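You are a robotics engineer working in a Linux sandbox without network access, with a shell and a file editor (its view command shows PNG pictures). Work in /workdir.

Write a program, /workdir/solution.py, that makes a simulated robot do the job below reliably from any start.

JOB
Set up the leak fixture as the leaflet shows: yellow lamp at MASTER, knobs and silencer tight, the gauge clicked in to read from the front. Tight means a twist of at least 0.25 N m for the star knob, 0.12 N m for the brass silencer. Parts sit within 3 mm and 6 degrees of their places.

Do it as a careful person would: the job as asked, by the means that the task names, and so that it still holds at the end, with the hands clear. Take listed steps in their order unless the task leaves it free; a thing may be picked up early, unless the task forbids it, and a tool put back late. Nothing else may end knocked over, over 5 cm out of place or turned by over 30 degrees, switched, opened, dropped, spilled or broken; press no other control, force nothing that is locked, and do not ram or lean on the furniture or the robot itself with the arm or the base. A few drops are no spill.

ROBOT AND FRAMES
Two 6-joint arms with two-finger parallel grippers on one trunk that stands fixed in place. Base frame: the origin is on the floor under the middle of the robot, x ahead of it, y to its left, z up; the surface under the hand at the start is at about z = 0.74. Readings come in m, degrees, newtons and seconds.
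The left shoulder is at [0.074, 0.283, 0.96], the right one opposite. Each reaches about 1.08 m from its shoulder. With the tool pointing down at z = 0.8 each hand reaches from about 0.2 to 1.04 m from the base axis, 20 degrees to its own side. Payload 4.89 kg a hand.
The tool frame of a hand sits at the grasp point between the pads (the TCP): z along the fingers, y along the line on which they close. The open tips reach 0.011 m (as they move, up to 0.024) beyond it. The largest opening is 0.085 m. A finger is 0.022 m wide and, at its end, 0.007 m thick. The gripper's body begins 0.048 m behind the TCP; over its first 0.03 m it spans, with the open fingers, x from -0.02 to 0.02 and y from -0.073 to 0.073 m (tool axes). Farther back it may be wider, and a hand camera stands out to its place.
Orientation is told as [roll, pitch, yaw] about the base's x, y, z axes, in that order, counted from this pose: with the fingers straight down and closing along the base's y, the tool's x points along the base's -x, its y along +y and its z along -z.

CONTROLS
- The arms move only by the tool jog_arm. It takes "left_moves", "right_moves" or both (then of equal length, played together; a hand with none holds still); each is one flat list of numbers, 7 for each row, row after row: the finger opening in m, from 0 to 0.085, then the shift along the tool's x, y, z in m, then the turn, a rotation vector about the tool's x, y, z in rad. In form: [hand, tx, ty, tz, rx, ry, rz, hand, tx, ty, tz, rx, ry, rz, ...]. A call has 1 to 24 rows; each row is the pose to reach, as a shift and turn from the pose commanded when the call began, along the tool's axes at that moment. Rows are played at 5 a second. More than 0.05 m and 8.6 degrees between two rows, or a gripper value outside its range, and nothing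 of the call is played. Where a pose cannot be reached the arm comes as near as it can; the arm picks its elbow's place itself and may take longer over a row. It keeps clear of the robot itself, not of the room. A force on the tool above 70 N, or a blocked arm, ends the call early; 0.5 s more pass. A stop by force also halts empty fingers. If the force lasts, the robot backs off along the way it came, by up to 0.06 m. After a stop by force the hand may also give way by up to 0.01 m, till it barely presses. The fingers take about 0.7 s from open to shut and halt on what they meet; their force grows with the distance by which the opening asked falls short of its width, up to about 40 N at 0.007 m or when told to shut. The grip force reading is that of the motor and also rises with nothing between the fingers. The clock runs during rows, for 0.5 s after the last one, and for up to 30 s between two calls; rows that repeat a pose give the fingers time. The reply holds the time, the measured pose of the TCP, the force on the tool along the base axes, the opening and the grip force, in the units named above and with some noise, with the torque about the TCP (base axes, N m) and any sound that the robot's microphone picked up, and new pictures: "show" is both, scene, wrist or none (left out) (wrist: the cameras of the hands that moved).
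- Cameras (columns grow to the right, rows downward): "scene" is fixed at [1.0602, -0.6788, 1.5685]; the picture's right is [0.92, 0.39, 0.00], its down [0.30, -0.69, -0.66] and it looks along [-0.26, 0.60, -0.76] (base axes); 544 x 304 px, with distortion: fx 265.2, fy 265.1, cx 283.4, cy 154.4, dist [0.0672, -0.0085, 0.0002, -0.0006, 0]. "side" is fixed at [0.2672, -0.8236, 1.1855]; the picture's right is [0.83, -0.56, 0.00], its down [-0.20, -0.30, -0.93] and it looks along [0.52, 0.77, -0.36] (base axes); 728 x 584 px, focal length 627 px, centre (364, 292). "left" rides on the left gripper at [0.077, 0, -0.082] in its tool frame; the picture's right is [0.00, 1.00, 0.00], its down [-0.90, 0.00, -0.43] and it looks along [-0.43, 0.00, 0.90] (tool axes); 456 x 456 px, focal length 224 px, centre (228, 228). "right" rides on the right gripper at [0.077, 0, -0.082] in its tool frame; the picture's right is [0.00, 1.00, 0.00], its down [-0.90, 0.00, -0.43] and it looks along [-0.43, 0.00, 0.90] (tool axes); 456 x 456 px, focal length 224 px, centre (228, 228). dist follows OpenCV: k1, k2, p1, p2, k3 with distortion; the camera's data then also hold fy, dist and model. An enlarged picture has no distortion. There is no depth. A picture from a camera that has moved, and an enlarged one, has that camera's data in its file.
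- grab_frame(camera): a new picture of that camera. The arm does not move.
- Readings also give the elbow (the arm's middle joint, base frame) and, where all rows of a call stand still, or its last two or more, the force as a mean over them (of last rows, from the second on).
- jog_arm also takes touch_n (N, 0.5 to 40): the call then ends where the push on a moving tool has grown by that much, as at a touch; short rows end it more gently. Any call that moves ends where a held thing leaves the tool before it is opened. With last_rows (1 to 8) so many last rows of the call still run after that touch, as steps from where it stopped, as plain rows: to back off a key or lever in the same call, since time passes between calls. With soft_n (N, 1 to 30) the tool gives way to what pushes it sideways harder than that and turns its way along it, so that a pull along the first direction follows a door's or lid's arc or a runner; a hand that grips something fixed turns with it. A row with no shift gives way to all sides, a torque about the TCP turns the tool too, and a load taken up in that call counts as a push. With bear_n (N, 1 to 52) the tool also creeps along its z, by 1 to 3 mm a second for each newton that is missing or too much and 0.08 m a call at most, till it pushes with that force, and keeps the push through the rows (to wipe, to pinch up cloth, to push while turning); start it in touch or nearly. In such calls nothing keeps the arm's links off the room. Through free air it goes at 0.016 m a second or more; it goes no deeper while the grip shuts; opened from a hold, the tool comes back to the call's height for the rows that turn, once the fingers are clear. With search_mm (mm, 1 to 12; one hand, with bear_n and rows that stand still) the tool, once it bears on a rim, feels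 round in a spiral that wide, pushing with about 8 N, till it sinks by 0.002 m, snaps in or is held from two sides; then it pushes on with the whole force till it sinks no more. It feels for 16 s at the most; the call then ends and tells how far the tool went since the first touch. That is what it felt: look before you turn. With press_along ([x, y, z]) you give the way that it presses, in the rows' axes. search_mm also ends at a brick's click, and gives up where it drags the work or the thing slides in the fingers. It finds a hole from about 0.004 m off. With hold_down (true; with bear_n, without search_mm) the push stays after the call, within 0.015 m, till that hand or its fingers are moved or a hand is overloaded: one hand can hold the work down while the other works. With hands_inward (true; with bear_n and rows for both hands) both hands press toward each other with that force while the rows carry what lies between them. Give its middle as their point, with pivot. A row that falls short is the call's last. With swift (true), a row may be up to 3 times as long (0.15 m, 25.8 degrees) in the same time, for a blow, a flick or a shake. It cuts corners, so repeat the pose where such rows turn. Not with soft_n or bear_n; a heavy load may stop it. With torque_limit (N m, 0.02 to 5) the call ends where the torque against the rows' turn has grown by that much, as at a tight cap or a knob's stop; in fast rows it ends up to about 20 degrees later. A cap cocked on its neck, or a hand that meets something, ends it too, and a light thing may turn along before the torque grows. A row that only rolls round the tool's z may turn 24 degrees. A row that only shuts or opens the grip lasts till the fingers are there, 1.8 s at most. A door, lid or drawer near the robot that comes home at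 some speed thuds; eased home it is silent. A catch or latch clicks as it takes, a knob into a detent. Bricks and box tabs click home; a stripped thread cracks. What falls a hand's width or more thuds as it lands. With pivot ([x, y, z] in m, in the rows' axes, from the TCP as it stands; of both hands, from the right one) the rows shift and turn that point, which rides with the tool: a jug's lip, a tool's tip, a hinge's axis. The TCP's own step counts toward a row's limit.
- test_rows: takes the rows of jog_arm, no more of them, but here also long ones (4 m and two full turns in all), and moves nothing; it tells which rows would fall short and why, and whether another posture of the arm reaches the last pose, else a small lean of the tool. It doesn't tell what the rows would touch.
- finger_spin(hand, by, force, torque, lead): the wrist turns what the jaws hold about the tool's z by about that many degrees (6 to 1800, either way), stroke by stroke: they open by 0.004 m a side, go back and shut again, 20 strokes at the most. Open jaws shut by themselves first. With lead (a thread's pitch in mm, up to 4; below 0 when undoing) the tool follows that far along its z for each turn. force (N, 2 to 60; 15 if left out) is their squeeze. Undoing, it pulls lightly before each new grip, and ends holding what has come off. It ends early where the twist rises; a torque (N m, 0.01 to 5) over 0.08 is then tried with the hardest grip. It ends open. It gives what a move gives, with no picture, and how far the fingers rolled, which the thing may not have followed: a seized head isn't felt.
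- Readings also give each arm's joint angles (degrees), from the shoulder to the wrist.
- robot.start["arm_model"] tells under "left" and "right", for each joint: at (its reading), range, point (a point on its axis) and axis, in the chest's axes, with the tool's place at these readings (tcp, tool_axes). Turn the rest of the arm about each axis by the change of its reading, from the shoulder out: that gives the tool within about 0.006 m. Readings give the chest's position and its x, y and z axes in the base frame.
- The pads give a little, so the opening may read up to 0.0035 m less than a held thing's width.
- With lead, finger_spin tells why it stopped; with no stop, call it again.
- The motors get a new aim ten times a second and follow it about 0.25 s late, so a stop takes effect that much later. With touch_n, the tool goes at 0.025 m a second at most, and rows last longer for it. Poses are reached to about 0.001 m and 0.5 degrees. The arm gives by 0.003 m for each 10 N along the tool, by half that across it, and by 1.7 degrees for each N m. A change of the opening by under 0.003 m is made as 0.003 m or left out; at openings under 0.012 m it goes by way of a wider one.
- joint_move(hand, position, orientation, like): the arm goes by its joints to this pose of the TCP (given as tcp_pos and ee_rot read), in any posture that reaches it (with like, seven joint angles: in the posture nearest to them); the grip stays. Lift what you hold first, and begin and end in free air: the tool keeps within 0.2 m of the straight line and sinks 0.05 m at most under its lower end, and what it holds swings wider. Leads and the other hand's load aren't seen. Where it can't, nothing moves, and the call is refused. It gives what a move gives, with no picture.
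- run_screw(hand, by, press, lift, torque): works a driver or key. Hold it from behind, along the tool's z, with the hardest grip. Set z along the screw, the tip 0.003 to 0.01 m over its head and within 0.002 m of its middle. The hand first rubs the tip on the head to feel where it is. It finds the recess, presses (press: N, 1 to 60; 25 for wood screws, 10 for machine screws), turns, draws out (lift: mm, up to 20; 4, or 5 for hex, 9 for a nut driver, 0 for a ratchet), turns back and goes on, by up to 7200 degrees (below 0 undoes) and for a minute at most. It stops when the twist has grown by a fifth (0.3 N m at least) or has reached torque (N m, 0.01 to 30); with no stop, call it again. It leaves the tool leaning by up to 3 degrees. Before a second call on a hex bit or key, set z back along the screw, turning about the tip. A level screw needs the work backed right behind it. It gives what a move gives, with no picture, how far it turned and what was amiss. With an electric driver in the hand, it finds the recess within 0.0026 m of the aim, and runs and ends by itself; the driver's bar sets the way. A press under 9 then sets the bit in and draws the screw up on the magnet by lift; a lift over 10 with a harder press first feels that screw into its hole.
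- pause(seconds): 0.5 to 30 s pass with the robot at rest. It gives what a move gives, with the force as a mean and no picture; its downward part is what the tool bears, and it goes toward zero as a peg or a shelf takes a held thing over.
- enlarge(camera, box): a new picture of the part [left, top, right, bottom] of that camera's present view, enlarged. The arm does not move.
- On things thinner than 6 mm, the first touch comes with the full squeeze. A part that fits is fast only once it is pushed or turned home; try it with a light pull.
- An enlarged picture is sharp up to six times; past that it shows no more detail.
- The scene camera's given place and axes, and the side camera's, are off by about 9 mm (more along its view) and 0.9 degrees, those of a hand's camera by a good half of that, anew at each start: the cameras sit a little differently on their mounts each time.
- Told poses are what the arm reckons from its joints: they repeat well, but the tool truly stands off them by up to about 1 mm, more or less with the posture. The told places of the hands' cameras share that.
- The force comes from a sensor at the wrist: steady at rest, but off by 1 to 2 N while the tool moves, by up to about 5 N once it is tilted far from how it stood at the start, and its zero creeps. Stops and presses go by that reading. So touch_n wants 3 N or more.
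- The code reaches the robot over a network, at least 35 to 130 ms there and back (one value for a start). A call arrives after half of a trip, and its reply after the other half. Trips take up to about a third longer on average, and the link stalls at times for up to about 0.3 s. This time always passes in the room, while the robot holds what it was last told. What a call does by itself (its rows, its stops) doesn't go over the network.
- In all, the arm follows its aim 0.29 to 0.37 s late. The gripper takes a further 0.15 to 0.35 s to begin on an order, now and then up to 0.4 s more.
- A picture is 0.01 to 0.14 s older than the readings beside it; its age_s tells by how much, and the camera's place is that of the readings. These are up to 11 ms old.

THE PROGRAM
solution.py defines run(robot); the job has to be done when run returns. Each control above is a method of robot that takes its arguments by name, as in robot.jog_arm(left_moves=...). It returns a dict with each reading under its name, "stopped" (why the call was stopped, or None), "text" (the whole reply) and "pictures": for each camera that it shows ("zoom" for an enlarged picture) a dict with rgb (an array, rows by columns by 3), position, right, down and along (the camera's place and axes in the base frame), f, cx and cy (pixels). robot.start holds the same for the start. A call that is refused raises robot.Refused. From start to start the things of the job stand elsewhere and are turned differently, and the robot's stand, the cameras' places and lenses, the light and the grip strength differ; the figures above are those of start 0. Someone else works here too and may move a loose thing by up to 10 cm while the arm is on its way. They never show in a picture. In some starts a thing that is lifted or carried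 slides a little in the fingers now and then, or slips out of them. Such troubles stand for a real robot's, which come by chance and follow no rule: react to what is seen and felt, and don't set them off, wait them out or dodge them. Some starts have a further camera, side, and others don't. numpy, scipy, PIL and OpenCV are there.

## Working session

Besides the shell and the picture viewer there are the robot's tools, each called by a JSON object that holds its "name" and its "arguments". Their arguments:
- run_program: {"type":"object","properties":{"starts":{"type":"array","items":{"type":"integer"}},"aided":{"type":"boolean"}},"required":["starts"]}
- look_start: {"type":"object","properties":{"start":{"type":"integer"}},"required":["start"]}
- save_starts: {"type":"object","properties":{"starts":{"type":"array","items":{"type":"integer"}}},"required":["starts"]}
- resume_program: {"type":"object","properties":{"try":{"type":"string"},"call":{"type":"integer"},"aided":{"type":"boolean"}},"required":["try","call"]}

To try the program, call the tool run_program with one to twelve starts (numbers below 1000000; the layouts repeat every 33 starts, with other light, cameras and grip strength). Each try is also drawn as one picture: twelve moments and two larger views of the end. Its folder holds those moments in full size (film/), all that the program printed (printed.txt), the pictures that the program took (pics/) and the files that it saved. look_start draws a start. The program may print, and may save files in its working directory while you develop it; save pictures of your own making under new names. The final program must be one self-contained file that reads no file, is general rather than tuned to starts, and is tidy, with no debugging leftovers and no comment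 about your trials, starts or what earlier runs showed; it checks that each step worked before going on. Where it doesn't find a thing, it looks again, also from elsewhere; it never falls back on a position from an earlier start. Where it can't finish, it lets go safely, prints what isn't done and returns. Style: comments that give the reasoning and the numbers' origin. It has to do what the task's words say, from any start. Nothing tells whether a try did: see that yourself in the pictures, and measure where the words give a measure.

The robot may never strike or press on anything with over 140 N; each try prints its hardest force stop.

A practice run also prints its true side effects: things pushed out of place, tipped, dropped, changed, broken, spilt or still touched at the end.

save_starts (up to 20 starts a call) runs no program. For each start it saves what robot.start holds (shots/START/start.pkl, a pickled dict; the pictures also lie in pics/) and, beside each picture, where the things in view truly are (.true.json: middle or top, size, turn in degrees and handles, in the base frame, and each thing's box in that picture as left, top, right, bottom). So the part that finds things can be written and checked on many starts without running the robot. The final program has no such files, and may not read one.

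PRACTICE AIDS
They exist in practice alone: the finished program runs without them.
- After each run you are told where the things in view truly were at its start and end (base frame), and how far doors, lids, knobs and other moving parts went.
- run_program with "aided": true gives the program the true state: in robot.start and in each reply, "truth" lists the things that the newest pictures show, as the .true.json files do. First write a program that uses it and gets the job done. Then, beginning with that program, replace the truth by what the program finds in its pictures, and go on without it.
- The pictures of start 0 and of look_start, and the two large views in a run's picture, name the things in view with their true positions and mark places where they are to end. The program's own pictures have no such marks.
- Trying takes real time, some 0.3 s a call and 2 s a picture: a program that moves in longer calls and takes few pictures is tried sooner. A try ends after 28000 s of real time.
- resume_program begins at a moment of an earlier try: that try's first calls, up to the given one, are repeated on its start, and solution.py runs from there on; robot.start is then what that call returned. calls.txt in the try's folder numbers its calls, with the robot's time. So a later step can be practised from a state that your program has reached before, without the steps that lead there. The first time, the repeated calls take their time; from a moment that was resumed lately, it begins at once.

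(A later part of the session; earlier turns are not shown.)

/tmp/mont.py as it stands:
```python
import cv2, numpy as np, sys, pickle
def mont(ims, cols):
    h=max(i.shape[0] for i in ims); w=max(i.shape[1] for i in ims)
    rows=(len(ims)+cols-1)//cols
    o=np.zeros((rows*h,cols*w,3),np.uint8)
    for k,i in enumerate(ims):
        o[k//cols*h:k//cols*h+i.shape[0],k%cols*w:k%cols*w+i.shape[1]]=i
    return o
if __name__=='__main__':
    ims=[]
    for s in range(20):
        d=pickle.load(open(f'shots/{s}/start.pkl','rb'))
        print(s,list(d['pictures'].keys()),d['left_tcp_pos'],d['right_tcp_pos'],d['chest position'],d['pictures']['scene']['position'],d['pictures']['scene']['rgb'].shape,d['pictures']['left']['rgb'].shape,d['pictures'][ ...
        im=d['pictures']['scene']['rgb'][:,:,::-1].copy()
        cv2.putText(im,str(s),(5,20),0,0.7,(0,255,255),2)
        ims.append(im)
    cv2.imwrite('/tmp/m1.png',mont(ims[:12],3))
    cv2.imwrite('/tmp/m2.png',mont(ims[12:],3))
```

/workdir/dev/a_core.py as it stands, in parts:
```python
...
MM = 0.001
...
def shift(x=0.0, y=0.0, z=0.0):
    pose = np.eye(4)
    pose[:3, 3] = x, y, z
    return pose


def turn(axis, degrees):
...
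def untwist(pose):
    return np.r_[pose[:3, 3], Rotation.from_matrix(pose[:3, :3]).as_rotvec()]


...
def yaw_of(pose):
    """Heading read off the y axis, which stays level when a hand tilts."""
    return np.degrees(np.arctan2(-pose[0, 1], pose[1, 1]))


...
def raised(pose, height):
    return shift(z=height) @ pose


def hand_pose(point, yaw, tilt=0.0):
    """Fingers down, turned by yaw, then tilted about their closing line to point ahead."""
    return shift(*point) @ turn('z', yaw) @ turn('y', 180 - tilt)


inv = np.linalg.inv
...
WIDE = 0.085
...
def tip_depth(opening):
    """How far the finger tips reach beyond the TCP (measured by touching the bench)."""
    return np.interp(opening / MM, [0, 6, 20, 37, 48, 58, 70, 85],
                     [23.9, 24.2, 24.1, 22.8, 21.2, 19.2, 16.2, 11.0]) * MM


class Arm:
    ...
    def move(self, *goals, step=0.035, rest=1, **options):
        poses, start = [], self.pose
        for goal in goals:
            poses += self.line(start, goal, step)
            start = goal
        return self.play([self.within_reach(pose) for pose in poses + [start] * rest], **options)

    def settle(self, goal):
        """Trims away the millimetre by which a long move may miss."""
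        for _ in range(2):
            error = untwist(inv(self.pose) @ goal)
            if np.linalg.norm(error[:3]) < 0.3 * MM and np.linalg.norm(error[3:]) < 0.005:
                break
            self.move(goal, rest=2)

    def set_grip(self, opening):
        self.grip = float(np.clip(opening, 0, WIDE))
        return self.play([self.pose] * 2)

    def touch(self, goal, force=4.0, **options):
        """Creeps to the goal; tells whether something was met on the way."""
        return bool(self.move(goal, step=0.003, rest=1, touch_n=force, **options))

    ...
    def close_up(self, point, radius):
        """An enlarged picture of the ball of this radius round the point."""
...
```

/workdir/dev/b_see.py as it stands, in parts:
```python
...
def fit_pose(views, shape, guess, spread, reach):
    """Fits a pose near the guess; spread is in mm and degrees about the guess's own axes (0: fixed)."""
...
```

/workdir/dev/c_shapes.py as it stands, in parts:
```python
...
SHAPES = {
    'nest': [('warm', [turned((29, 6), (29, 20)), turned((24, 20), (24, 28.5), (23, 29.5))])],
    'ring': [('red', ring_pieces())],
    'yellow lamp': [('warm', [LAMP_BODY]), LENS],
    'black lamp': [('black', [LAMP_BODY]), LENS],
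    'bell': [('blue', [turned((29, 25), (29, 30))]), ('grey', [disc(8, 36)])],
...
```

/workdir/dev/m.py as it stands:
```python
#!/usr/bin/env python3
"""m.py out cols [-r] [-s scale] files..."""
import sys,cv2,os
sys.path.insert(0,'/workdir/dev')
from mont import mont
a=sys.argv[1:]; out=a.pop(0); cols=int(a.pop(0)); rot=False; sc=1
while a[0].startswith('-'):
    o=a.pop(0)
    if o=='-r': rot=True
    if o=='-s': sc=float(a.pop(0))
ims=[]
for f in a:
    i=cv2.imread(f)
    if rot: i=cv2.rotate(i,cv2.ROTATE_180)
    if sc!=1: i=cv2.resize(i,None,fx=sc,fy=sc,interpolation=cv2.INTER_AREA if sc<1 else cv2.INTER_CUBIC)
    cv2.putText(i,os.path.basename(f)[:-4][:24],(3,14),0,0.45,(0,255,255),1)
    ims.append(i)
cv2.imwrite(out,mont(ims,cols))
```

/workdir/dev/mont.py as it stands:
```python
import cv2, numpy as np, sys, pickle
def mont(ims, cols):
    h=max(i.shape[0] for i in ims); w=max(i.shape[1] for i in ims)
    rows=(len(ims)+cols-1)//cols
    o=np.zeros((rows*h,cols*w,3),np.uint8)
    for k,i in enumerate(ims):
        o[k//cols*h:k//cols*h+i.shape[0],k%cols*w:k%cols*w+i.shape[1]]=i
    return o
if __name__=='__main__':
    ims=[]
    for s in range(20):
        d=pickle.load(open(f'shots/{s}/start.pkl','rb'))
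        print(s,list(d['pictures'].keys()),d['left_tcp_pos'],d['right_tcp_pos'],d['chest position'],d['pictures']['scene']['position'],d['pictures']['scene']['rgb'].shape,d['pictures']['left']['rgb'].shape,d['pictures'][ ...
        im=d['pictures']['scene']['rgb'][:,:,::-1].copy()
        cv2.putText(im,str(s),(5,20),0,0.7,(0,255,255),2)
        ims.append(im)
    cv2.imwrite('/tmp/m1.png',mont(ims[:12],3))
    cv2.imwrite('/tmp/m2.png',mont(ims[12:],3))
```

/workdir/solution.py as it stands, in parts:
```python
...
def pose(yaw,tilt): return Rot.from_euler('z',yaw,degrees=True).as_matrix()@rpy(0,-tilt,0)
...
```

View /tmp/a.png

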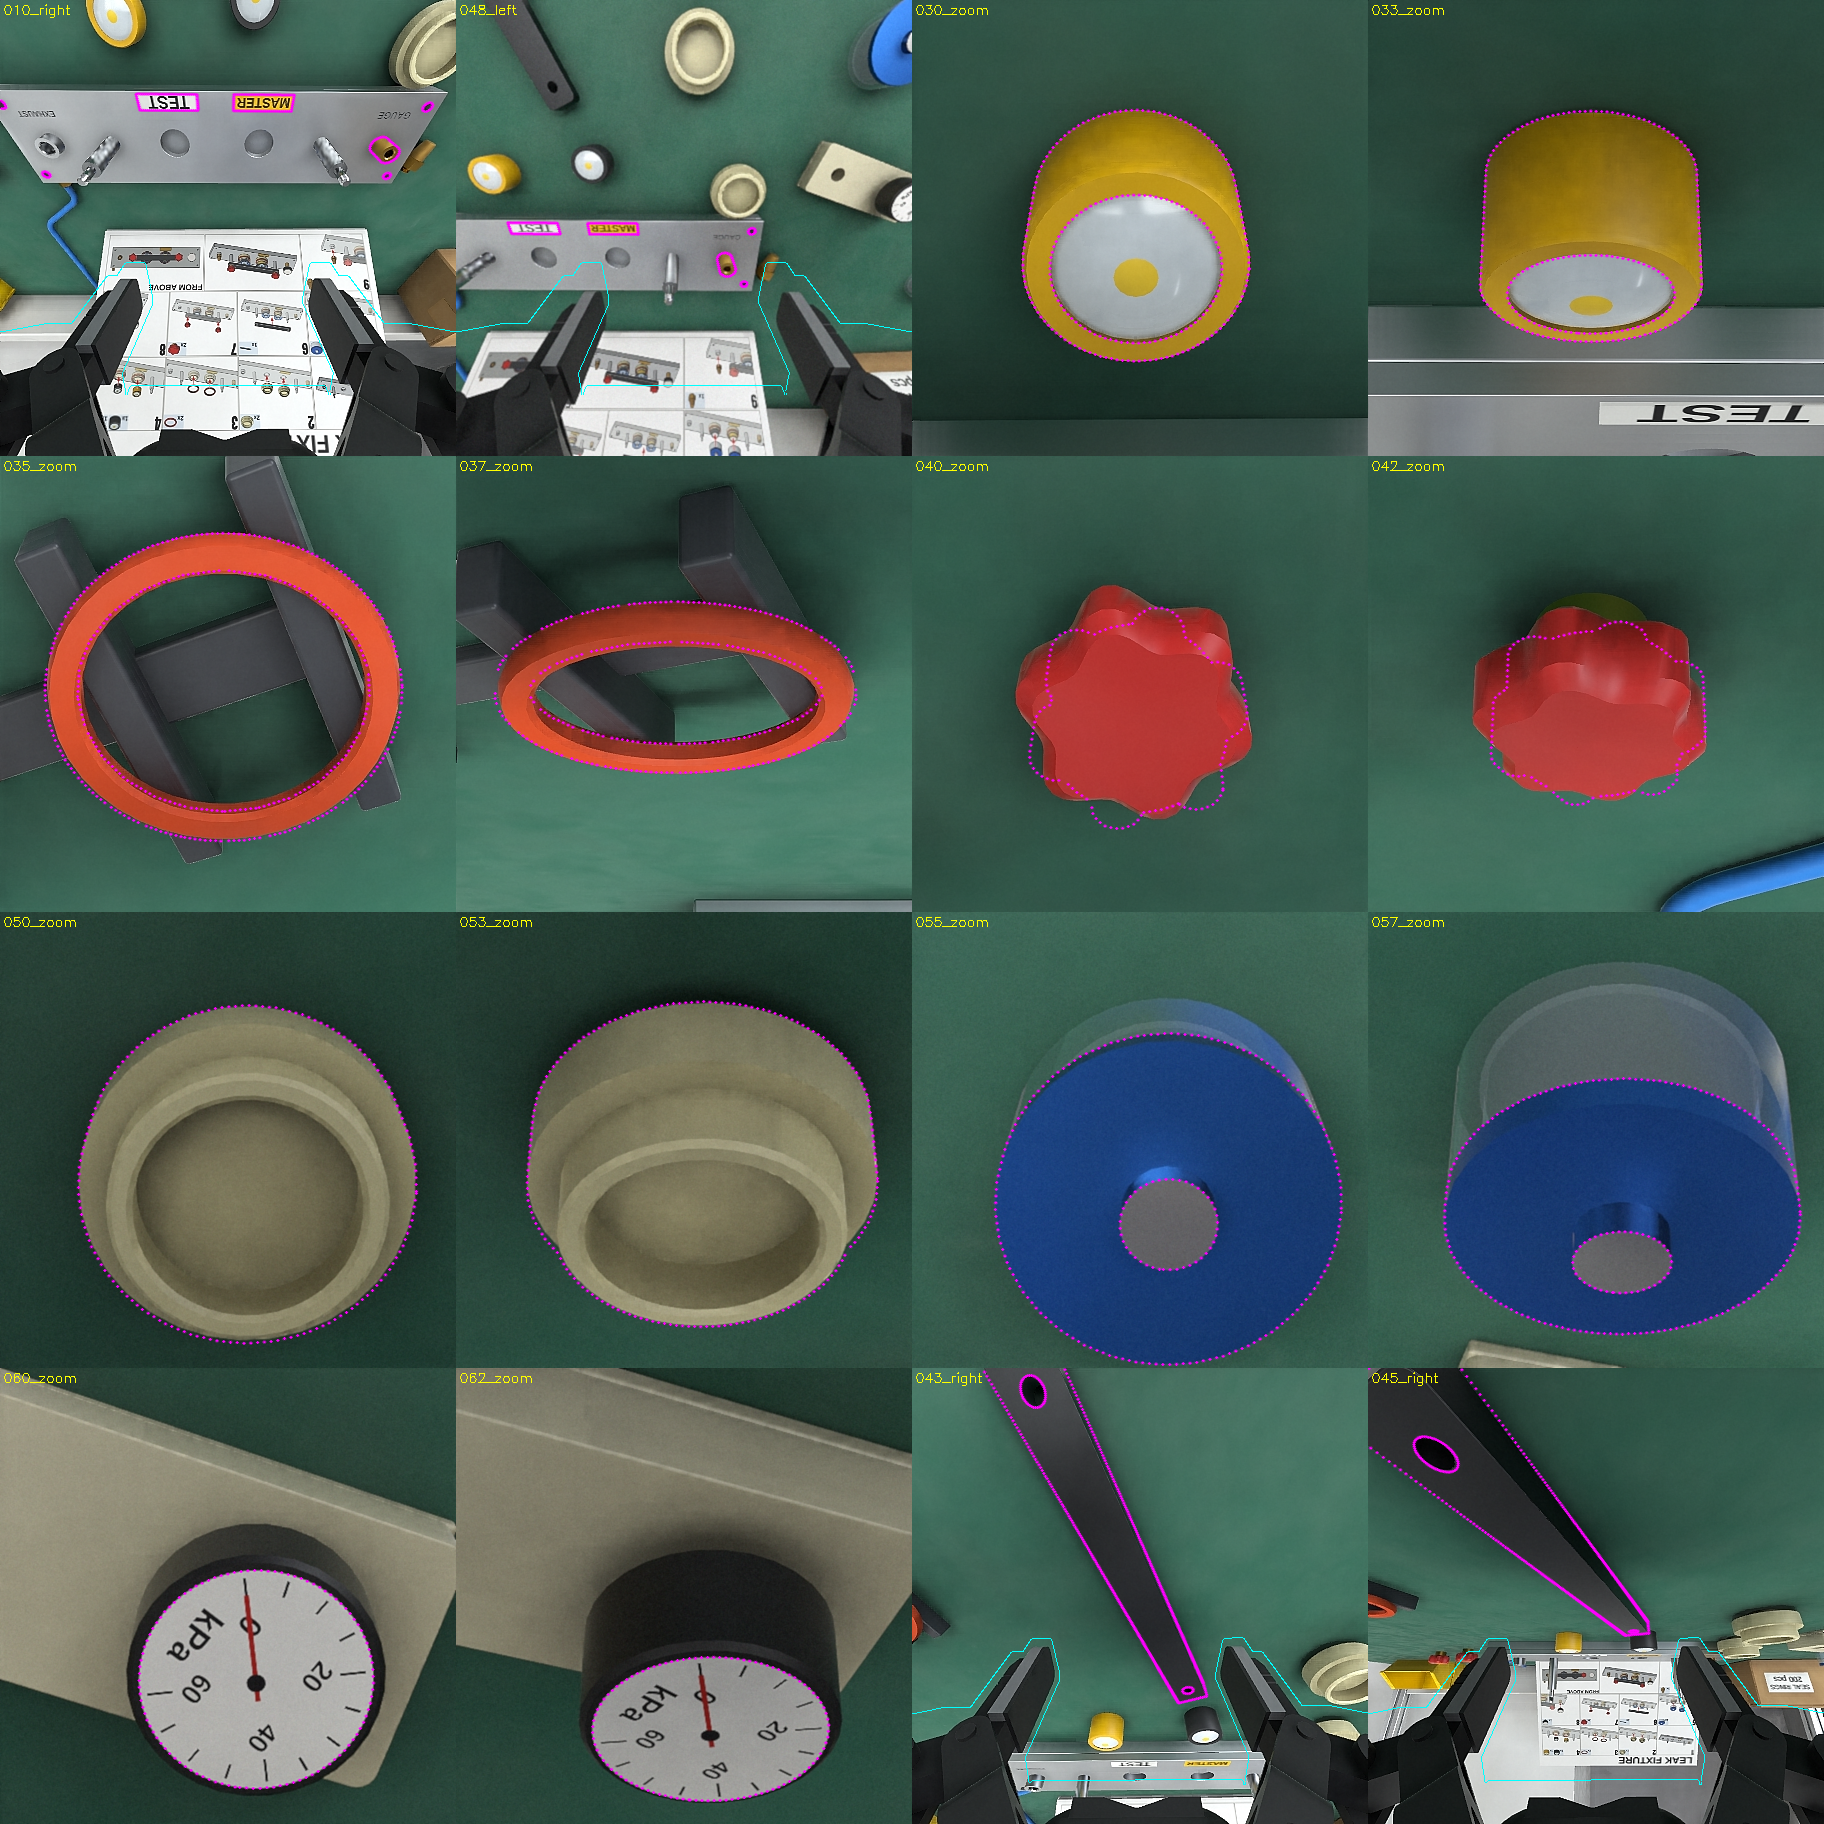

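```bash
cd /workdir/dev; cat > x_common.py <<'E'
MOUNT0={'right':np.array([0.06,-3.1,4.65,-3.56,8.94,-0.45])*MM,'left':np.array([-4.12,-8.04,7.02,-1.17,0.31,-3.15])*MM}
PL=shift(.8902,-.0503,.762)
def arms(robot):
    A=[Arm(robot,'left',(0.06,0.42,0.96)),Arm(robot,'right',(0.06,-0.42,0.96))]
    for a in A: a.mount=MOUNT0[a.side]
    return A
def park(a):
    a.move(raised(a.pose,max(0,0.93-a.pose[2,3])),hand_pose((0.6,0.45*a.sign,1.0),0))
def hold(width,floor,mid,tilt,x=0,y=0):
    tip=floor+11*abs(np.sin(np.radians(tilt)))
    d=(mid-tip)/np.cos(np.radians(tilt))
    return hand_pose(np.array([x,y,mid])*MM,0,tilt)@shift(z=d*MM-tip_depth(width*MM))
def st(a,txt=''):
    r=a.reply
    print(f"{txt} t={r['t']} p={np.round(a.pose[:3,3]*1000,1)} yaw={yaw_of(a.pose):.1f} w={a.width*1000:.1f} gf={r[a.side+'_grip_force']} F={a.force} M={a.moment} stop={(r['stopped'] or '')[:90]}", {k:v for k,v in r.items() if 'sound' in k or 'hear' in k or 'mic' in k})
def locate(a,name,guess,rad=0.04,spread=(5,5,0,0,0,0)):
    v=a.close_up(guess[:3,3]+[0,0,.015],rad)
    P,sh=fit_pose([v],SHAPES[name],guess,spread,.005)
    print('located',name,np.round(P[:3,3]*1000,2),round(yaw_of(P),1),round(sh,2))
    return P
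def inhand(a,name,H,rad=0.045):
    g=a.pose@inv(H)
    v=a.close_up(g[:3,3]+[0,0,.015],rad)
    P,sh=fit_pose([v],SHAPES[name],g,(3,3,3,5,5,0),.004)
    d=untwist(inv(g)@P)
    print('inhand',name,np.round(d[:3]*1000,2),np.round(np.degrees(d[3:]),1),round(sh,2))
    return inv(P)@a.pose
def pick(a,name,guess,yaw,H,width,squeeze=7,pre=14,spread=(5,5,0,0,0,0),rad=.04):
    g=guess@turn('z',yaw)
    a.grip=min(WIDE,(width+pre)*MM)
    a.move(raised(a.pose,max(0,0.90-a.pose[2,3])),raised(g@H,0.11),rest=2)
    P=locate(a,name,g,rad,spread)
    a.move(raised(P@H,0.035)); a.settle(raised(P@H,0.035))
    a.touch(P@H,6); st(a,'at grasp')
    H=inv(P)@a.pose
    a.set_grip((width-squeeze)*MM); st(a,'closed')
    a.move(raised(a.pose,0.05),rest=3); st(a,'lifted')
    return H
def place(a,name,H,goal,clear=0.02,over=0.004,force=5):
    a.move(raised(a.pose,max(0,0.90-a.pose[2,3])),raised(goal@H,max(0.05,0.90-(goal@H)[2,3])),raised(goal@H,clear),rest=2); a.settle(raised(goal@H,clear)); st(a,'hover')
    inhand(a,name,H)
    a.touch(raised(goal@H,-over),force); st(a,'down')
    print('   part z above goal',round(((a.pose@inv(H))[2,3]-goal[2,3])*1000,2))
def release(a,by=0.012):
    a.set_grip(a.width+by); st(a,'open')
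    a.move(raised(a.pose,0.06),rest=2)
def tr(a,name):
    print([(t['centre'],t['yaw'],t['tilt']) for t in a.reply.get('truth',[]) if t['name']==name])
E
cat > x1.py <<'E'
def run(robot):
    L,R=arms(robot); park(R)
    for c,y0,sy,y1,tilt in (((.809,.134,.74),45,45,25,15),((.688,.089,.74),0,-45,-35,20)):
        H=pick(L,'nest',shift(*c),y0,hold(58,8,15,tilt),58)
        goal=PL@shift(0,sy*MM,-.006)@turn('z',y1)
        place(L,'nest',H,goal); release(L); locate(L,'nest',goal)
    park(L)
    H=pick(R,'ring',shift(.620,-.272,.752),22,hold(58,-3,2.5,0),60,squeeze=2.5)
    inhand(R,'ring',H)
    R.move(raised(R.pose,-.044)); R.set_grip(0.054); st(R); inhand(R,'ring',H)
    R.set_grip(0.050); st(R); inhand(R,'ring',H)
    R.set_grip(0.046); st(R); inhand(R,'ring',H)
    print(R.reply['text'])
    R.touch(raised(R.pose,-.007)); release(R,.025)
E
cat > mk <<'E'
#!/bin/bash
cd /workdir/dev; cat a_core.py b_see.py c_shapes.py x_common.py $1 > ../solution.py; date
E
chmod +x mk; ./mk x1.py
```

```text
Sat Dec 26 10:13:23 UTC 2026
```

{"name": "run_program", "arguments": {"starts": [0], "aided": true}}

```text
start 0: the program ran to its end; ended at 85 s after 53 calls; force stops 0; side effects: none; picture: runs/007_start0/film.png
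truly, at the start (base frame, m): nylon nest middle [0.688, 0.089, 0.755], turned -48.0 degrees; seal ring middle [0.62, -0.272, 0.754], turned -68.0 degrees; master marker lamp middle [0.791, -0.125, 0.753], turned 44.0 degrees; test bell middle [0.682, 0.253, 0.758], turned 165.0 degrees; nylon nest middle [0.809, 0.134, 0.755], turned 166.0 degrees; seal ring middle [0.654, -0.356, 0.754], turned -68.0 degrees; marker lamp middle [0.779, -0.019, 0.753], turned -91.0 degrees; test bell middle [0.94, 0.416, 0.758], turned 127.0 degrees; clamp bar middle [0.609, -0.088, 0.747], turned -157.0 degrees; star knob middle [0.927, -0.342, 0.752], turned -75.0 degrees; star knob middle [0.962, -0.419, 0.752], turned -118.0 degrees; pressure gauge middle [0.809, 0.294, 0.767], turned -39.0 degrees; brass silencer middle [0.91, 0.185, 0.751], turned 162.0 degrees; seal rest middle [0.637, -0.314, 0.746], turned -68.0 degrees; fittings holder middle [0.8, 0.268, 0.75], turned -109.0 degrees
truly, at the end (base frame, m): nylon nest middle [0.89, -0.094, 0.77], turned -83.0 degrees; seal ring middle [0.618, -0.266, 0.754], turned -68.0 degrees; master marker lamp middle [0.791, -0.125, 0.753], turned 44.0 degrees; test bell middle [0.682, 0.253, 0.758], turned 165.0 degrees; nylon nest middle [0.811, 0.133, 0.755], turned 166.0 degrees; seal ring middle [0.654, -0.355, 0.754], turned -68.0 degrees; marker lamp middle [0.779, -0.019, 0.753], turned -91.0 degrees; test bell middle [0.94, 0.416, 0.758], turned 127.0 degrees; clamp bar middle [0.609, -0.088, 0.747], turned -157.0 degrees; star knob middle [0.927, -0.342, 0.752], turned -75.0 degrees; star knob middle [0.962, -0.419, 0.752], turned -118.0 degrees; pressure gauge middle [0.809, 0.294, 0.767], turned -39.0 degrees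; brass silencer middle [0.91, 0.185, 0.751], turned 162.0 degrees; seal rest middle [0.637, -0.314, 0.746], turned -68.0 degrees; fittings holder middle [0.8, 0.268, 0.75], turned -109.0 degrees
{}
hover t=49.0 p=[885.3 -92.2 805.9] yaw=-35.3 w=58.0 gf=31.2 F=[-0.05 -1.2  -0.56] M=[ 0.15 -0.04  0.03] stop= {}
inhand nest [ 0.48  0.72 -0.01] [ 0.9  0.2 -0. ] 0.87
down t=51.5 p=[885.5 -92.2 789.1] yaw=-35.3 w=58.0 gf=30.9 F=[-0.9 -1.8 -0.7] M=[ 0.16 -0.04  0.04] stop=stopped in row 9 (left hand): the force on the tool changed by as much as was asked; the c {}
   part z above goal 3.42
open t=53.0 p=[885.5 -92.2 789.4] yaw=-35.3 w=70.8 gf=0.0 F=[-0.5  -1.46 -0.03] M=[ 0.16 -0.06  0.03] stop= {}
located nest [890.54 -95.38 756.  ] -35.0 0.42
located ring [ 620.38 -272.28  752.  ] 22.0 0.37
at grasp t=70.6 p=[ 620.7 -272.   768.7] yaw=21.9 w=74.3 gf=0.0 F=[ 0.  -0.2  0.3] M=[0.03 0.   0.01] stop= {}
closed t=72.1 p=[ 620.7 -272.   768.7] yaw=21.9 w=57.5 gf=0.7 F=[ 0.02 -0.25  0.42] M=[0.03 0.02 0.01] stop= {}
lifted t=73.8 p=[ 620.8 -271.8  818.3] yaw=21.9 w=57.3 gf=0.0 F=[-0.27 -0.11  0.17] M=[ 0.02  0.   -0.01] stop= {}
inhand ring [-6.01  0.33  0.69] [2.7 7.6 0. ] 0.04
 t=76.7 p=[ 620.9 -272.5  776.3] yaw=21.9 w=54.5 gf=3.8 F=[-0.08 -1.    5.21] M=[0.17 0.05 0.02] stop= {}
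inhand ring [ 0.34  0.79 -7.97] [-1.8 -0.3  0. ] 0.48
 t=78.6 p=[ 620.7 -272.4  777.5] yaw=21.9 w=48.9 gf=0.5 F=[-0.76 -1.49  7.7 ] M=[ 0.   -0.02  0.  ] stop=stopped in row 2 (right hand): the held thing left the tool; the commanded pose is now the {}
inhand ring [ 0.23  3.85 -7.37] [-2.1 -0.4 -0. ] 0.45
 t=80.3 p=[ 620.6 -272.4  777.7] yaw=21.9 w=45.6 gf=0.1 F=[-0.41 -0.43  0.98] M=[ 0.04 -0.05 -0.01] stop= {}
inhand ring [-0.68  4.8  -6.56] [-5.7  0.7 -0. ] 0.35
t: 80.3
left_tcp_pos: [0.599, 0.449, 1.0008]
left_ee_rot: [-0.1, 0.3, 0.1]
left_contact_force: [-0.3, 0.0, 0.5]
left_mean force: [-0.34, 0.26, 0.51]
left_moment: [0.0, -0.06, -0.01]
left_width: 0.0708
left_grip_force: 0.0
left_joint angles: [-17.5, 7.7, 0.0, 102.8, 110.2, 90.0, -17.4]
left_elbow: [0.1171, 0.431, 1.3809]
right_tcp_pos: [0.6206, -0.2724, 0.7777]
right_ee_rot: [0.3, -0.2, 21.9]
right_contact_force: [-0.3, -0.5, 0.8]
right_mean force: [-0.41, -0.43, 0.98]
right_moment: [0.04, -0.05, -0.01]
right_width: 0.0456
right_grip_force: 0.1
right_joint angles: [1.2, 30.8, 0.0, 110.4, 141.2, 89.7, -20.7]
right_elbow: [0.2772, -0.408, 1.3249]
right joints allow a turn about the tool's z of: [190.0, -150.0]
chest position: [0.0, -0.0001, 0.9601]
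chest axes: [[1.0, 0.0, 0.0], [0.0, 1.0, 0.0], [0.0, 0.0, 1.0]]
open t=83.2 p=[ 620.6 -272.5  777.4] yaw=21.9 w=70.8 gf=0.0 F=[-0.31 -0.1   0.24] M=[-0.02  0.   -0.01] stop= {}
```

```bash
cd /workdir/runs/007_start0; cut -c1-260 printed.txt | head -40; cd pics; /workdir/dev/m.py /tmp/a.png 4 *zoom.png
```

```text
located nest [809.84 133.73 740.  ] 45.0 0.61
at grasp t=13.1 p=[808.  130.5 776.1] yaw=45.0 w=72.4 gf=0.1 F=[-0.8  1.5  1. ] M=[-0.11  0.01 -0.03] stop=stopped in row 13 (left hand): the force on the tool changed by as much as was asked; the  {}
closed t=15.8 p=[807.2 129.9 779.4] yaw=45.0 w=53.2 gf=6.1 F=[ 0.04 -0.09  5.45] M=[-0.08  0.08 -0.03] stop=stopped in row 2 (left hand): the held thing left the tool; the commanded pose is now the  {}
lifted t=16.8 p=[808.  130.2 826.7] yaw=44.9 w=50.8 gf=0.1 F=[ 0.6  1.  -0.7] M=[-0.06  0.05 -0.03] stop=stopped in row 3 (left hand): the held thing left the tool; the commanded pose is now the  {}
hover t=22.8 p=[887.3  -8.5 812. ] yaw=25.1 w=50.8 gf=0.0 F=[ 0.37  0.57 -0.12] M=[-0.03  0.01 -0.03] stop= {}
inhand nest [ 0. -0.  0.] [-0. -0. -0.] 0.0
down t=25.4 p=[887.3  -6.8 787.7] yaw=25.2 w=50.8 gf=0.1 F=[0.2 0.5 0.1] M=[-0.03  0.01 -0.01] stop= {}
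   part z above goal -4.4
open t=27.0 p=[887.3  -6.8 787.8] yaw=25.2 w=62.9 gf=0.1 F=[0.3  0.62 0.05] M=[-0.08  0.04 -0.02] stop= {}
located nest [893.5   -3.68 756.  ] 25.0 0.04
located nest [688.41  87.95 740.  ] -0.0 0.81
at grasp t=39.1 p=[682.7  88.3 769.7] yaw=-0.1 w=72.0 gf=0.1 F=[ 0.1 -0.4  0.1] M=[0.07 0.   0.02] stop= {}
closed t=40.6 p=[682.6  88.4 769.9] yaw=-0.1 w=58.0 gf=31.3 F=[ 0.18 -0.35  0.23] M=[0.05 0.01 0.02] stop= {}
lifted t=42.4 p=[682.5  88.5 819.8] yaw=-0.1 w=58.0 gf=31.2 F=[ 0.09  0.06 -0.87] M=[ 0.03 -0.01 -0.02] stop= {}
hover t=49.0 p=[885.3 -92.2 805.9] yaw=-35.3 w=58.0 gf=31.2 F=[-0.05 -1.2  -0.56] M=[ 0.15 -0.04  0.03] stop= {}
inhand nest [ 0.48  0.72 -0.01] [ 0.9  0.2 -0. ] 0.87
down t=51.5 p=[885.5 -92.2 789.1] yaw=-35.3 w=58.0 gf=30.9 F=[-0.9 -1.8 -0.7] M=[ 0.16 -0.04  0.04] stop=stopped in row 9 (left hand): the force on the tool changed by as much as was asked; the c {}
   part z above goal 3.42
open t=53.0 p=[885.5 -92.2 789.4] yaw=-35.3 w=70.8 gf=0.0 F=[-0.5  -1.46 -0.03] M=[ 0.16 -0.06  0.03] stop= {}
located nest [890.54 -95.38 756.  ] -35.0 0.42
located ring [ 620.38 -272.28  752.  ] 22.0 0.37
at grasp t=70.6 p=[ 620.7 -272.   768.7] yaw=21.9 w=74.3 gf=0.0 F=[ 0.  -0.2  0.3] M=[0.03 0.   0.01] stop= {}
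closed t=72.1 p=[ 620.7 -272.   768.7] yaw=21.9 w=57.5 gf=0.7 F=[ 0.02 -0.25  0.42] M=[0.03 0.02 0.01] stop= {}
lifted t=73.8 p=[ 620.8 -271.8  818.3] yaw=21.9 w=57.3 gf=0.0 F=[-0.27 -0.11  0.17] M=[ 0.02  0.   -0.01] stop= {}
inhand ring [-6.01  0.33  0.69] [2.7 7.6 0. ] 0.04
 t=76.7 p=[ 620.9 -272.5  776.3] yaw=21.9 w=54.5 gf=3.8 F=[-0.08 -1.    5.21] M=[0.17 0.05 0.02] stop= {}
inhand ring [ 0.34  0.79 -7.97] [-1.8 -0.3  0. ] 0.48
 t=78.6 p=[ 620.7 -272.4  777.5] yaw=21.9 w=48.9 gf=0.5 F=[-0.76 -1.49  7.7 ] M=[ 0.   -0.02  0.  ] stop=stopped in row 2 (right hand): the held thing left the tool; the commanded pose is now the {}
inhand ring [ 0.23  3.85 -7.37] [-2.1 -0.4 -0. ] 0.45
 t=80.3 p=[ 620.6 -272.4  777.7] yaw=21.9 w=45.6 gf=0.1 F=[-0.41 -0.43  0.98] M=[ 0.04 -0.05 -0.01] stop= {}
inhand ring [-0.68  4.8  -6.56] [-5.7  0.7 -0. ] 0.35
t: 80.3
left_tcp_pos: [0.599, 0.449, 1.0008]
left_ee_rot: [-0.1, 0.3, 0.1]
left_contact_force: [-0.3, 0.0, 0.5]
left_mean force: [-0.34, 0.26, 0.51]
left_moment: [0.0, -0.06, -0.01]
left_width: 0.0708
left_grip_force: 0.0
left_joint angles: [-17.5, 7.7, 0.0, 102.8, 110.2, 90.0, -17.4]
```

View /tmp/a.png

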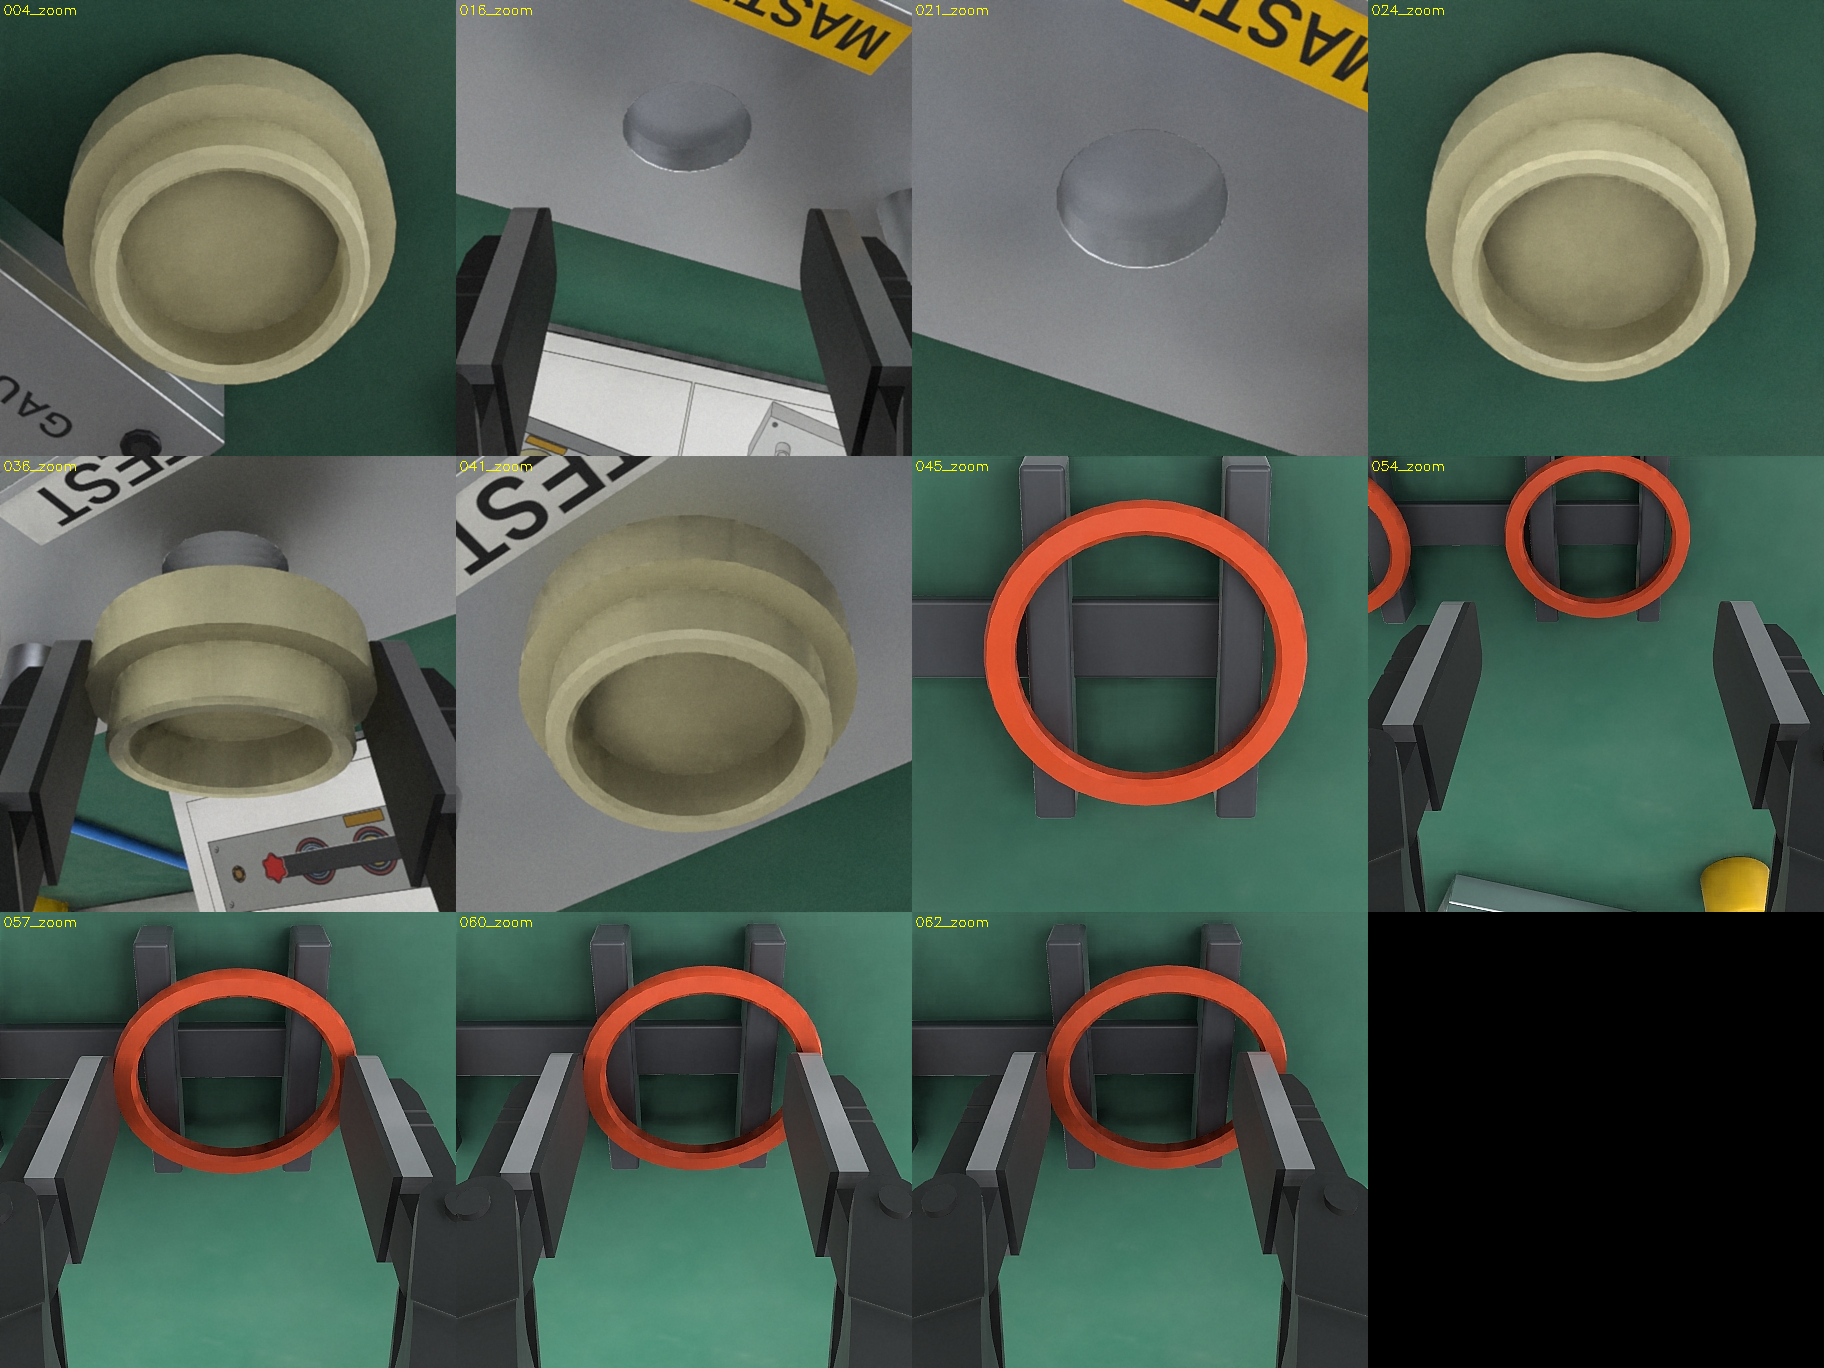

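```bash
cd /workdir/dev; cat > x1.py <<'E'
def run(robot):
    L,R=arms(robot)
    for c,y0,sy,y1,tilt in (((.809,.134,.74),0,45,40,20),((.688,.089,.74),0,-45,-55,25)):
        H=pick(L,'nest',shift(*c),y0,hold(58,8,15,tilt),58); inhand(L,'nest',H)
        goal=PL@shift(0,sy*MM,-.006)@turn('z',y1)
        place(L,'nest',H,goal); release(L)
    park(L)
    H=hold(56,-3,2.5,0); R.grip=.07
    g=shift(.654,-.356,.752)@turn('z',22)
    R.move(raised(g@H,.11)); P=locate(R,'ring',g); R.move(raised(P@H,.02)); R.touch(P@H)
    for w in (57,54,51,48):
        R.set_grip(w*MM); st(R); inhand(R,'ring',H)
    R.move(raised(R.pose,.01),rest=3); st(R); inhand(R,'ring',H)
    R.set_grip(.055); st(R); inhand(R,'ring',H)
    R.touch(raised(R.pose,-.01)); release(R,.02)
    H=pick(R,'ring',shift(.620,-.272,.752),22,hold(5,0.7,2.5,0,y=27.2),5,squeeze=5,pre=12)
    inhand(R,'ring',H)
    goal=PL@shift(0,-45*MM,.014)@turn('z',-90)
    place(R,'ring',H,goal,clear=.025); inhand(R,'ring',H); release(R,.008); locate(R,'ring',goal)
E
./mk x1.py
```

```text
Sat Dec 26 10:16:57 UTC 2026
```

{"name": "run_program", "arguments": {"starts": [0]}}

```text
start 0: the program ran to its end; ended at 107 s after 70 calls; force stops 0; side effects: none; picture: runs/008_start0/film.png
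truly, at the start (base frame, m): nylon nest middle [0.688, 0.089, 0.755], turned -48.0 degrees; seal ring middle [0.62, -0.272, 0.754], turned -68.0 degrees; master marker lamp middle [0.791, -0.125, 0.753], turned 44.0 degrees; test bell middle [0.682, 0.253, 0.758], turned 165.0 degrees; nylon nest middle [0.809, 0.134, 0.755], turned 166.0 degrees; seal ring middle [0.654, -0.356, 0.754], turned -68.0 degrees; marker lamp middle [0.779, -0.019, 0.753], turned -91.0 degrees; test bell middle [0.94, 0.416, 0.758], turned 127.0 degrees; clamp bar middle [0.609, -0.088, 0.747], turned -157.0 degrees; star knob middle [0.927, -0.342, 0.752], turned -75.0 degrees; star knob middle [0.962, -0.419, 0.752], turned -118.0 degrees; pressure gauge middle [0.809, 0.294, 0.767], turned -39.0 degrees; brass silencer middle [0.91, 0.185, 0.751], turned 162.0 degrees; seal rest middle [0.637, -0.314, 0.746], turned -68.0 degrees; fittings holder middle [0.8, 0.268, 0.75], turned -109.0 degrees
truly, at the end (base frame, m): nylon nest middle [0.89, -0.095, 0.77], turned -103.0 degrees; seal ring middle [0.89, -0.094, 0.776], turned 179.0 degrees; master marker lamp middle [0.791, -0.125, 0.753], turned 44.0 degrees; test bell middle [0.682, 0.253, 0.758], turned 165.0 degrees; nylon nest middle [0.89, -0.005, 0.77], turned -153.0 degrees; seal ring middle [0.654, -0.356, 0.754], turned -68.0 degrees; marker lamp middle [0.779, -0.019, 0.753], turned -91.0 degrees; test bell middle [0.94, 0.416, 0.758], turned 127.0 degrees; clamp bar middle [0.609, -0.088, 0.747], turned -157.0 degrees; star knob middle [0.927, -0.342, 0.752], turned -75.0 degrees; star knob middle [0.962, -0.419, 0.752], turned -118.0 degrees; pressure gauge middle [0.809, 0.294, 0.767], turned -39.0 degrees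; brass silencer middle [0.91, 0.185, 0.751], turned 162.0 degrees; leaflet middle [1.137, -0.023, 0.873], turned -89.0 degrees; fittings holder middle [0.8, 0.268, 0.75], turned -109.0 degrees; seal rest middle [0.637, -0.314, 0.746], turned -68.0 degrees
.5 p=[885.9 -89.4 789.1] yaw=-54.4 w=58.0 gf=30.8 F=[-0.4 -2.3 -0.6] M=[ 0.22 -0.05  0.06] stop=stopped in row 9 (left hand): the force on the tool changed by as much as was asked; the c {}
   part z above goal 3.29
open t=52.3 p=[885.9 -89.4 789.4] yaw=-54.4 w=70.4 gf=0.1 F=[-0.34 -2.18 -0.15] M=[ 0.24 -0.07  0.08] stop= {}
located ring [ 654.12 -355.71  752.  ] 22.0 0.38
 t=66.7 p=[ 653.7 -355.8  768.3] yaw=22.0 w=57.5 gf=0.7 F=[-0.09 -0.18  0.55] M=[ 0.08 -0.02  0.  ] stop= {}
inhand ring [ 3.95 -0.7  -4.13] [ 0.7 -4.  -0. ] 0.48
 t=68.4 p=[ 653.6 -355.8  768.3] yaw=22.0 w=53.6 gf=0.6 F=[-0.09 -0.24  0.66] M=[0. 0. 0.] stop= {}
inhand ring [ 7.42 -0.87 -8.47] [-0.3 -2.7  0. ] 0.31
 t=70.1 p=[ 654.6 -355.3  768.1] yaw=22.0 w=50.8 gf=0.6 F=[-0.11 -0.29  0.74] M=[0.06 0.06 0.  ] stop= {}
inhand ring [ 10.03  -1.34 -12.48] [ 1.  -5.7 -0. ] 0.27
 t=71.4 p=[ 654.6 -355.3  768.2] yaw=22.0 w=48.0 gf=0.8 F=[-0.06 -0.16  0.71] M=[0.08 0.   0.  ] stop= {}
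inhand ring [  8.83   0.48 -11.44] [-1.9 -5.2  0. ] 0.23
 t=73.1 p=[ 654.4 -355.6  778.2] yaw=22.1 w=47.6 gf=0.3 F=[-0.11 -0.59  0.1 ] M=[0.1  0.01 0.  ] stop= {}
inhand ring [  2.84  -0.68 -12.74] [ 1.2 -1.6  0. ] 0.41
 t=74.6 p=[ 654.3 -355.5  778.1] yaw=22.1 w=54.7 gf=0.0 F=[ 0.04 -0.52 -0.01] M=[ 0.1   0.01 -0.01] stop= {}
inhand ring [ 0.23 -0.96 -9.5 ] [0.4 0.9 0. ] 0.45
open t=77.6 p=[ 654.5 -355.4  776.8] yaw=22.1 w=74.8 gf=0.1 F=[-0.31 -0.12  0.46] M=[ 0.01 -0.05  0.  ] stop= {}
located ring [ 620.5  -272.51  752.  ] 22.0 0.38
at grasp t=89.2 p=[ 610.3 -247.1  776.7] yaw=22.0 w=16.8 gf=0.1 F=[-0.2  0.3  0.8] M=[-0.04 -0.03  0.02] stop= {}
closed t=90.9 p=[ 610.3 -247.1  776.6] yaw=22.0 w=7.6 gf=39.3 F=[-0.34  0.05  0.9 ] M=[ 0.02 -0.05  0.02] stop= {}
lifted t=92.7 p=[ 610.3 -246.6  826.9] yaw=22.0 w=7.6 gf=40.1 F=[-0.35 -0.28  0.  ] M=[ 0.01 -0.01 -0.02] stop= {}
inhand ring [ 0.93  0.92 -0.31] [-1.8  1.1 -0. ] 0.47
hover t=100.8 p=[915.3 -95.9 826.1] yaw=-90.4 w=7.6 gf=39.7 F=[-0.07 -0.43  0.13] M=[ 0.08  0.01 -0.01] stop= {}
inhand ring [0.96 1.41 0.18] [-2.   2.1  0. ] 0.45
down t=103.3 p=[915.8 -95.3 809.3] yaw=-89.8 w=7.6 gf=39.6 F=[-0.1  0.   1.2] M=[ 0.07 -0.04  0.  ] stop=stopped in row 9 (right hand): the force on the tool changed by as much as was asked; the  {}
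   part z above goal 8.55
inhand ring [0.88 1.44 0.54] [-2.   1.9  0. ] 0.48
open t=105.0 p=[915.8 -95.3 809.3] yaw=-89.9 w=15.5 gf=0.0 F=[-0.15 -0.19  0.39] M=[ 0.05  0.   -0.01] stop= {}
located ring [890.36 -95.08 776.  ] -90.0 0.3
```

```bash
cd /workdir/runs/008_start0; cut -c1-200 printed.txt | head -30; cd pics; /workdir/dev/m.py /tmp/a.png 5 -s 0.85 $(ls *zoom.png | tail -n +6)
```

```text
located nest [809.8  133.75 740.  ] -0.0 0.63
at grasp t=11.2 p=[804.7 133.8 769.9] yaw=0.1 w=72.4 gf=0.0 F=[ 0.2 -0.3  0.1] M=[0.05 0.   0.01] stop= {}
closed t=13.4 p=[805.  133.5 770.6] yaw=-0.1 w=57.3 gf=22.9 F=[0.01 0.02 0.16] M=[ 0.04 -0.07  0.02] stop= {}
lifted t=15.1 p=[804.7 133.4 820.2] yaw=-0.1 w=57.3 gf=23.3 F=[ 0.23 -0.41 -0.72] M=[0.13 0.01 0.03] stop= {}
inhand nest [ 0.4   0.22 -0.51] [ 0.3  0.8 -0. ] 0.89
hover t=21.4 p=[886.3  -8.8 806. ] yaw=40.2 w=57.3 gf=23.4 F=[ 0.53  1.06 -0.4 ] M=[-0.1   0.05 -0.02] stop= {}
inhand nest [ 0.92  0.02 -0.58] [0.3 0.7 0. ] 0.87
down t=24.2 p=[886.5  -8.6 785.9] yaw=39.9 w=57.3 gf=23.4 F=[1.  1.3 1.1] M=[-0.14  0.06  0.  ] stop=stopped in row 10 (left hand): the force on the tool changed by as much as was asked; the  {}
   part z above goal -0.0
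open t=25.8 p=[886.5  -8.6 785.8] yaw=39.9 w=69.2 gf=0.1 F=[0.92 1.23 0.17] M=[-0.11  0.1   0.  ] stop= {}
located nest [688.44  87.78 740.  ] -0.0 0.77
at grasp t=37.9 p=[681.4  88.2 769.8] yaw=0.1 w=72.0 gf=0.1 F=[ 1.  -0.4 -0.1] M=[0.07 0.09 0.02] stop= {}
closed t=39.6 p=[681.3  88.2 769.9] yaw=0.1 w=58.0 gf=30.9 F=[ 0.68 -0.45  0.11] M=[0.09 0.06 0.03] stop= {}
lifted t=41.3 p=[681.3  88.1 819.6] yaw=0.1 w=58.0 gf=31.6 F=[ 0.06 -0.35 -0.88] M=[ 0.07 -0.05  0.  ] stop= {}
inhand nest [0.42 0.59 0.51] [0.8 0.3 0. ] 0.8
hover t=48.0 p=[886.5 -88.8 805.9] yaw=-54.9 w=58.0 gf=30.8 F=[-0.63 -2.18  0.22] M=[ 0.26 -0.06  0.08] stop= {}
inhand nest [0.76 0.7  0.27] [ 0.8  0.  -0. ] 0.84
down t=50.5 p=[885.9 -89.4 789.1] yaw=-54.4 w=58.0 gf=30.8 F=[-0.4 -2.3 -0.6] M=[ 0.22 -0.05  0.06] stop=stopped in row 9 (left hand): the force on the tool changed by as much as was asked; the c {}
   part z above goal 3.29
open t=52.3 p=[885.9 -89.4 789.4] yaw=-54.4 w=70.4 gf=0.1 F=[-0.34 -2.18 -0.15] M=[ 0.24 -0.07  0.08] stop= {}
located ring [ 654.12 -355.71  752.  ] 22.0 0.38
 t=66.7 p=[ 653.7 -355.8  768.3] yaw=22.0 w=57.5 gf=0.7 F=[-0.09 -0.18  0.55] M=[ 0.08 -0.02  0.  ] stop= {}
inhand ring [ 3.95 -0.7  -4.13] [ 0.7 -4.  -0. ] 0.48
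 t=68.4 p=[ 653.6 -355.8  768.3] yaw=22.0 w=53.6 gf=0.6 F=[-0.09 -0.24  0.66] M=[0. 0. 0.] stop= {}
inhand ring [ 7.42 -0.87 -8.47] [-0.3 -2.7  0. ] 0.31
 t=70.1 p=[ 654.6 -355.3  768.1] yaw=22.0 w=50.8 gf=0.6 F=[-0.11 -0.29  0.74] M=[0.06 0.06 0.  ] stop= {}
inhand ring [ 10.03  -1.34 -12.48] [ 1.  -5.7 -0. ] 0.27
 t=71.4 p=[ 654.6 -355.3  768.2] yaw=22.0 w=48.0 gf=0.8 F=[-0.06 -0.16  0.71] M=[0.08 0.   0.  ] stop= {}
inhand ring [  8.83   0.48 -11.44] [-1.9 -5.2  0. ] 0.23
 t=73.1 p=[ 654.4 -355.6  778.2] yaw=22.1 w=47.6 gf=0.3 F=[-0.11 -0.59  0.1 ] M=[0.1  0.01 0.  ] stop= {}
```

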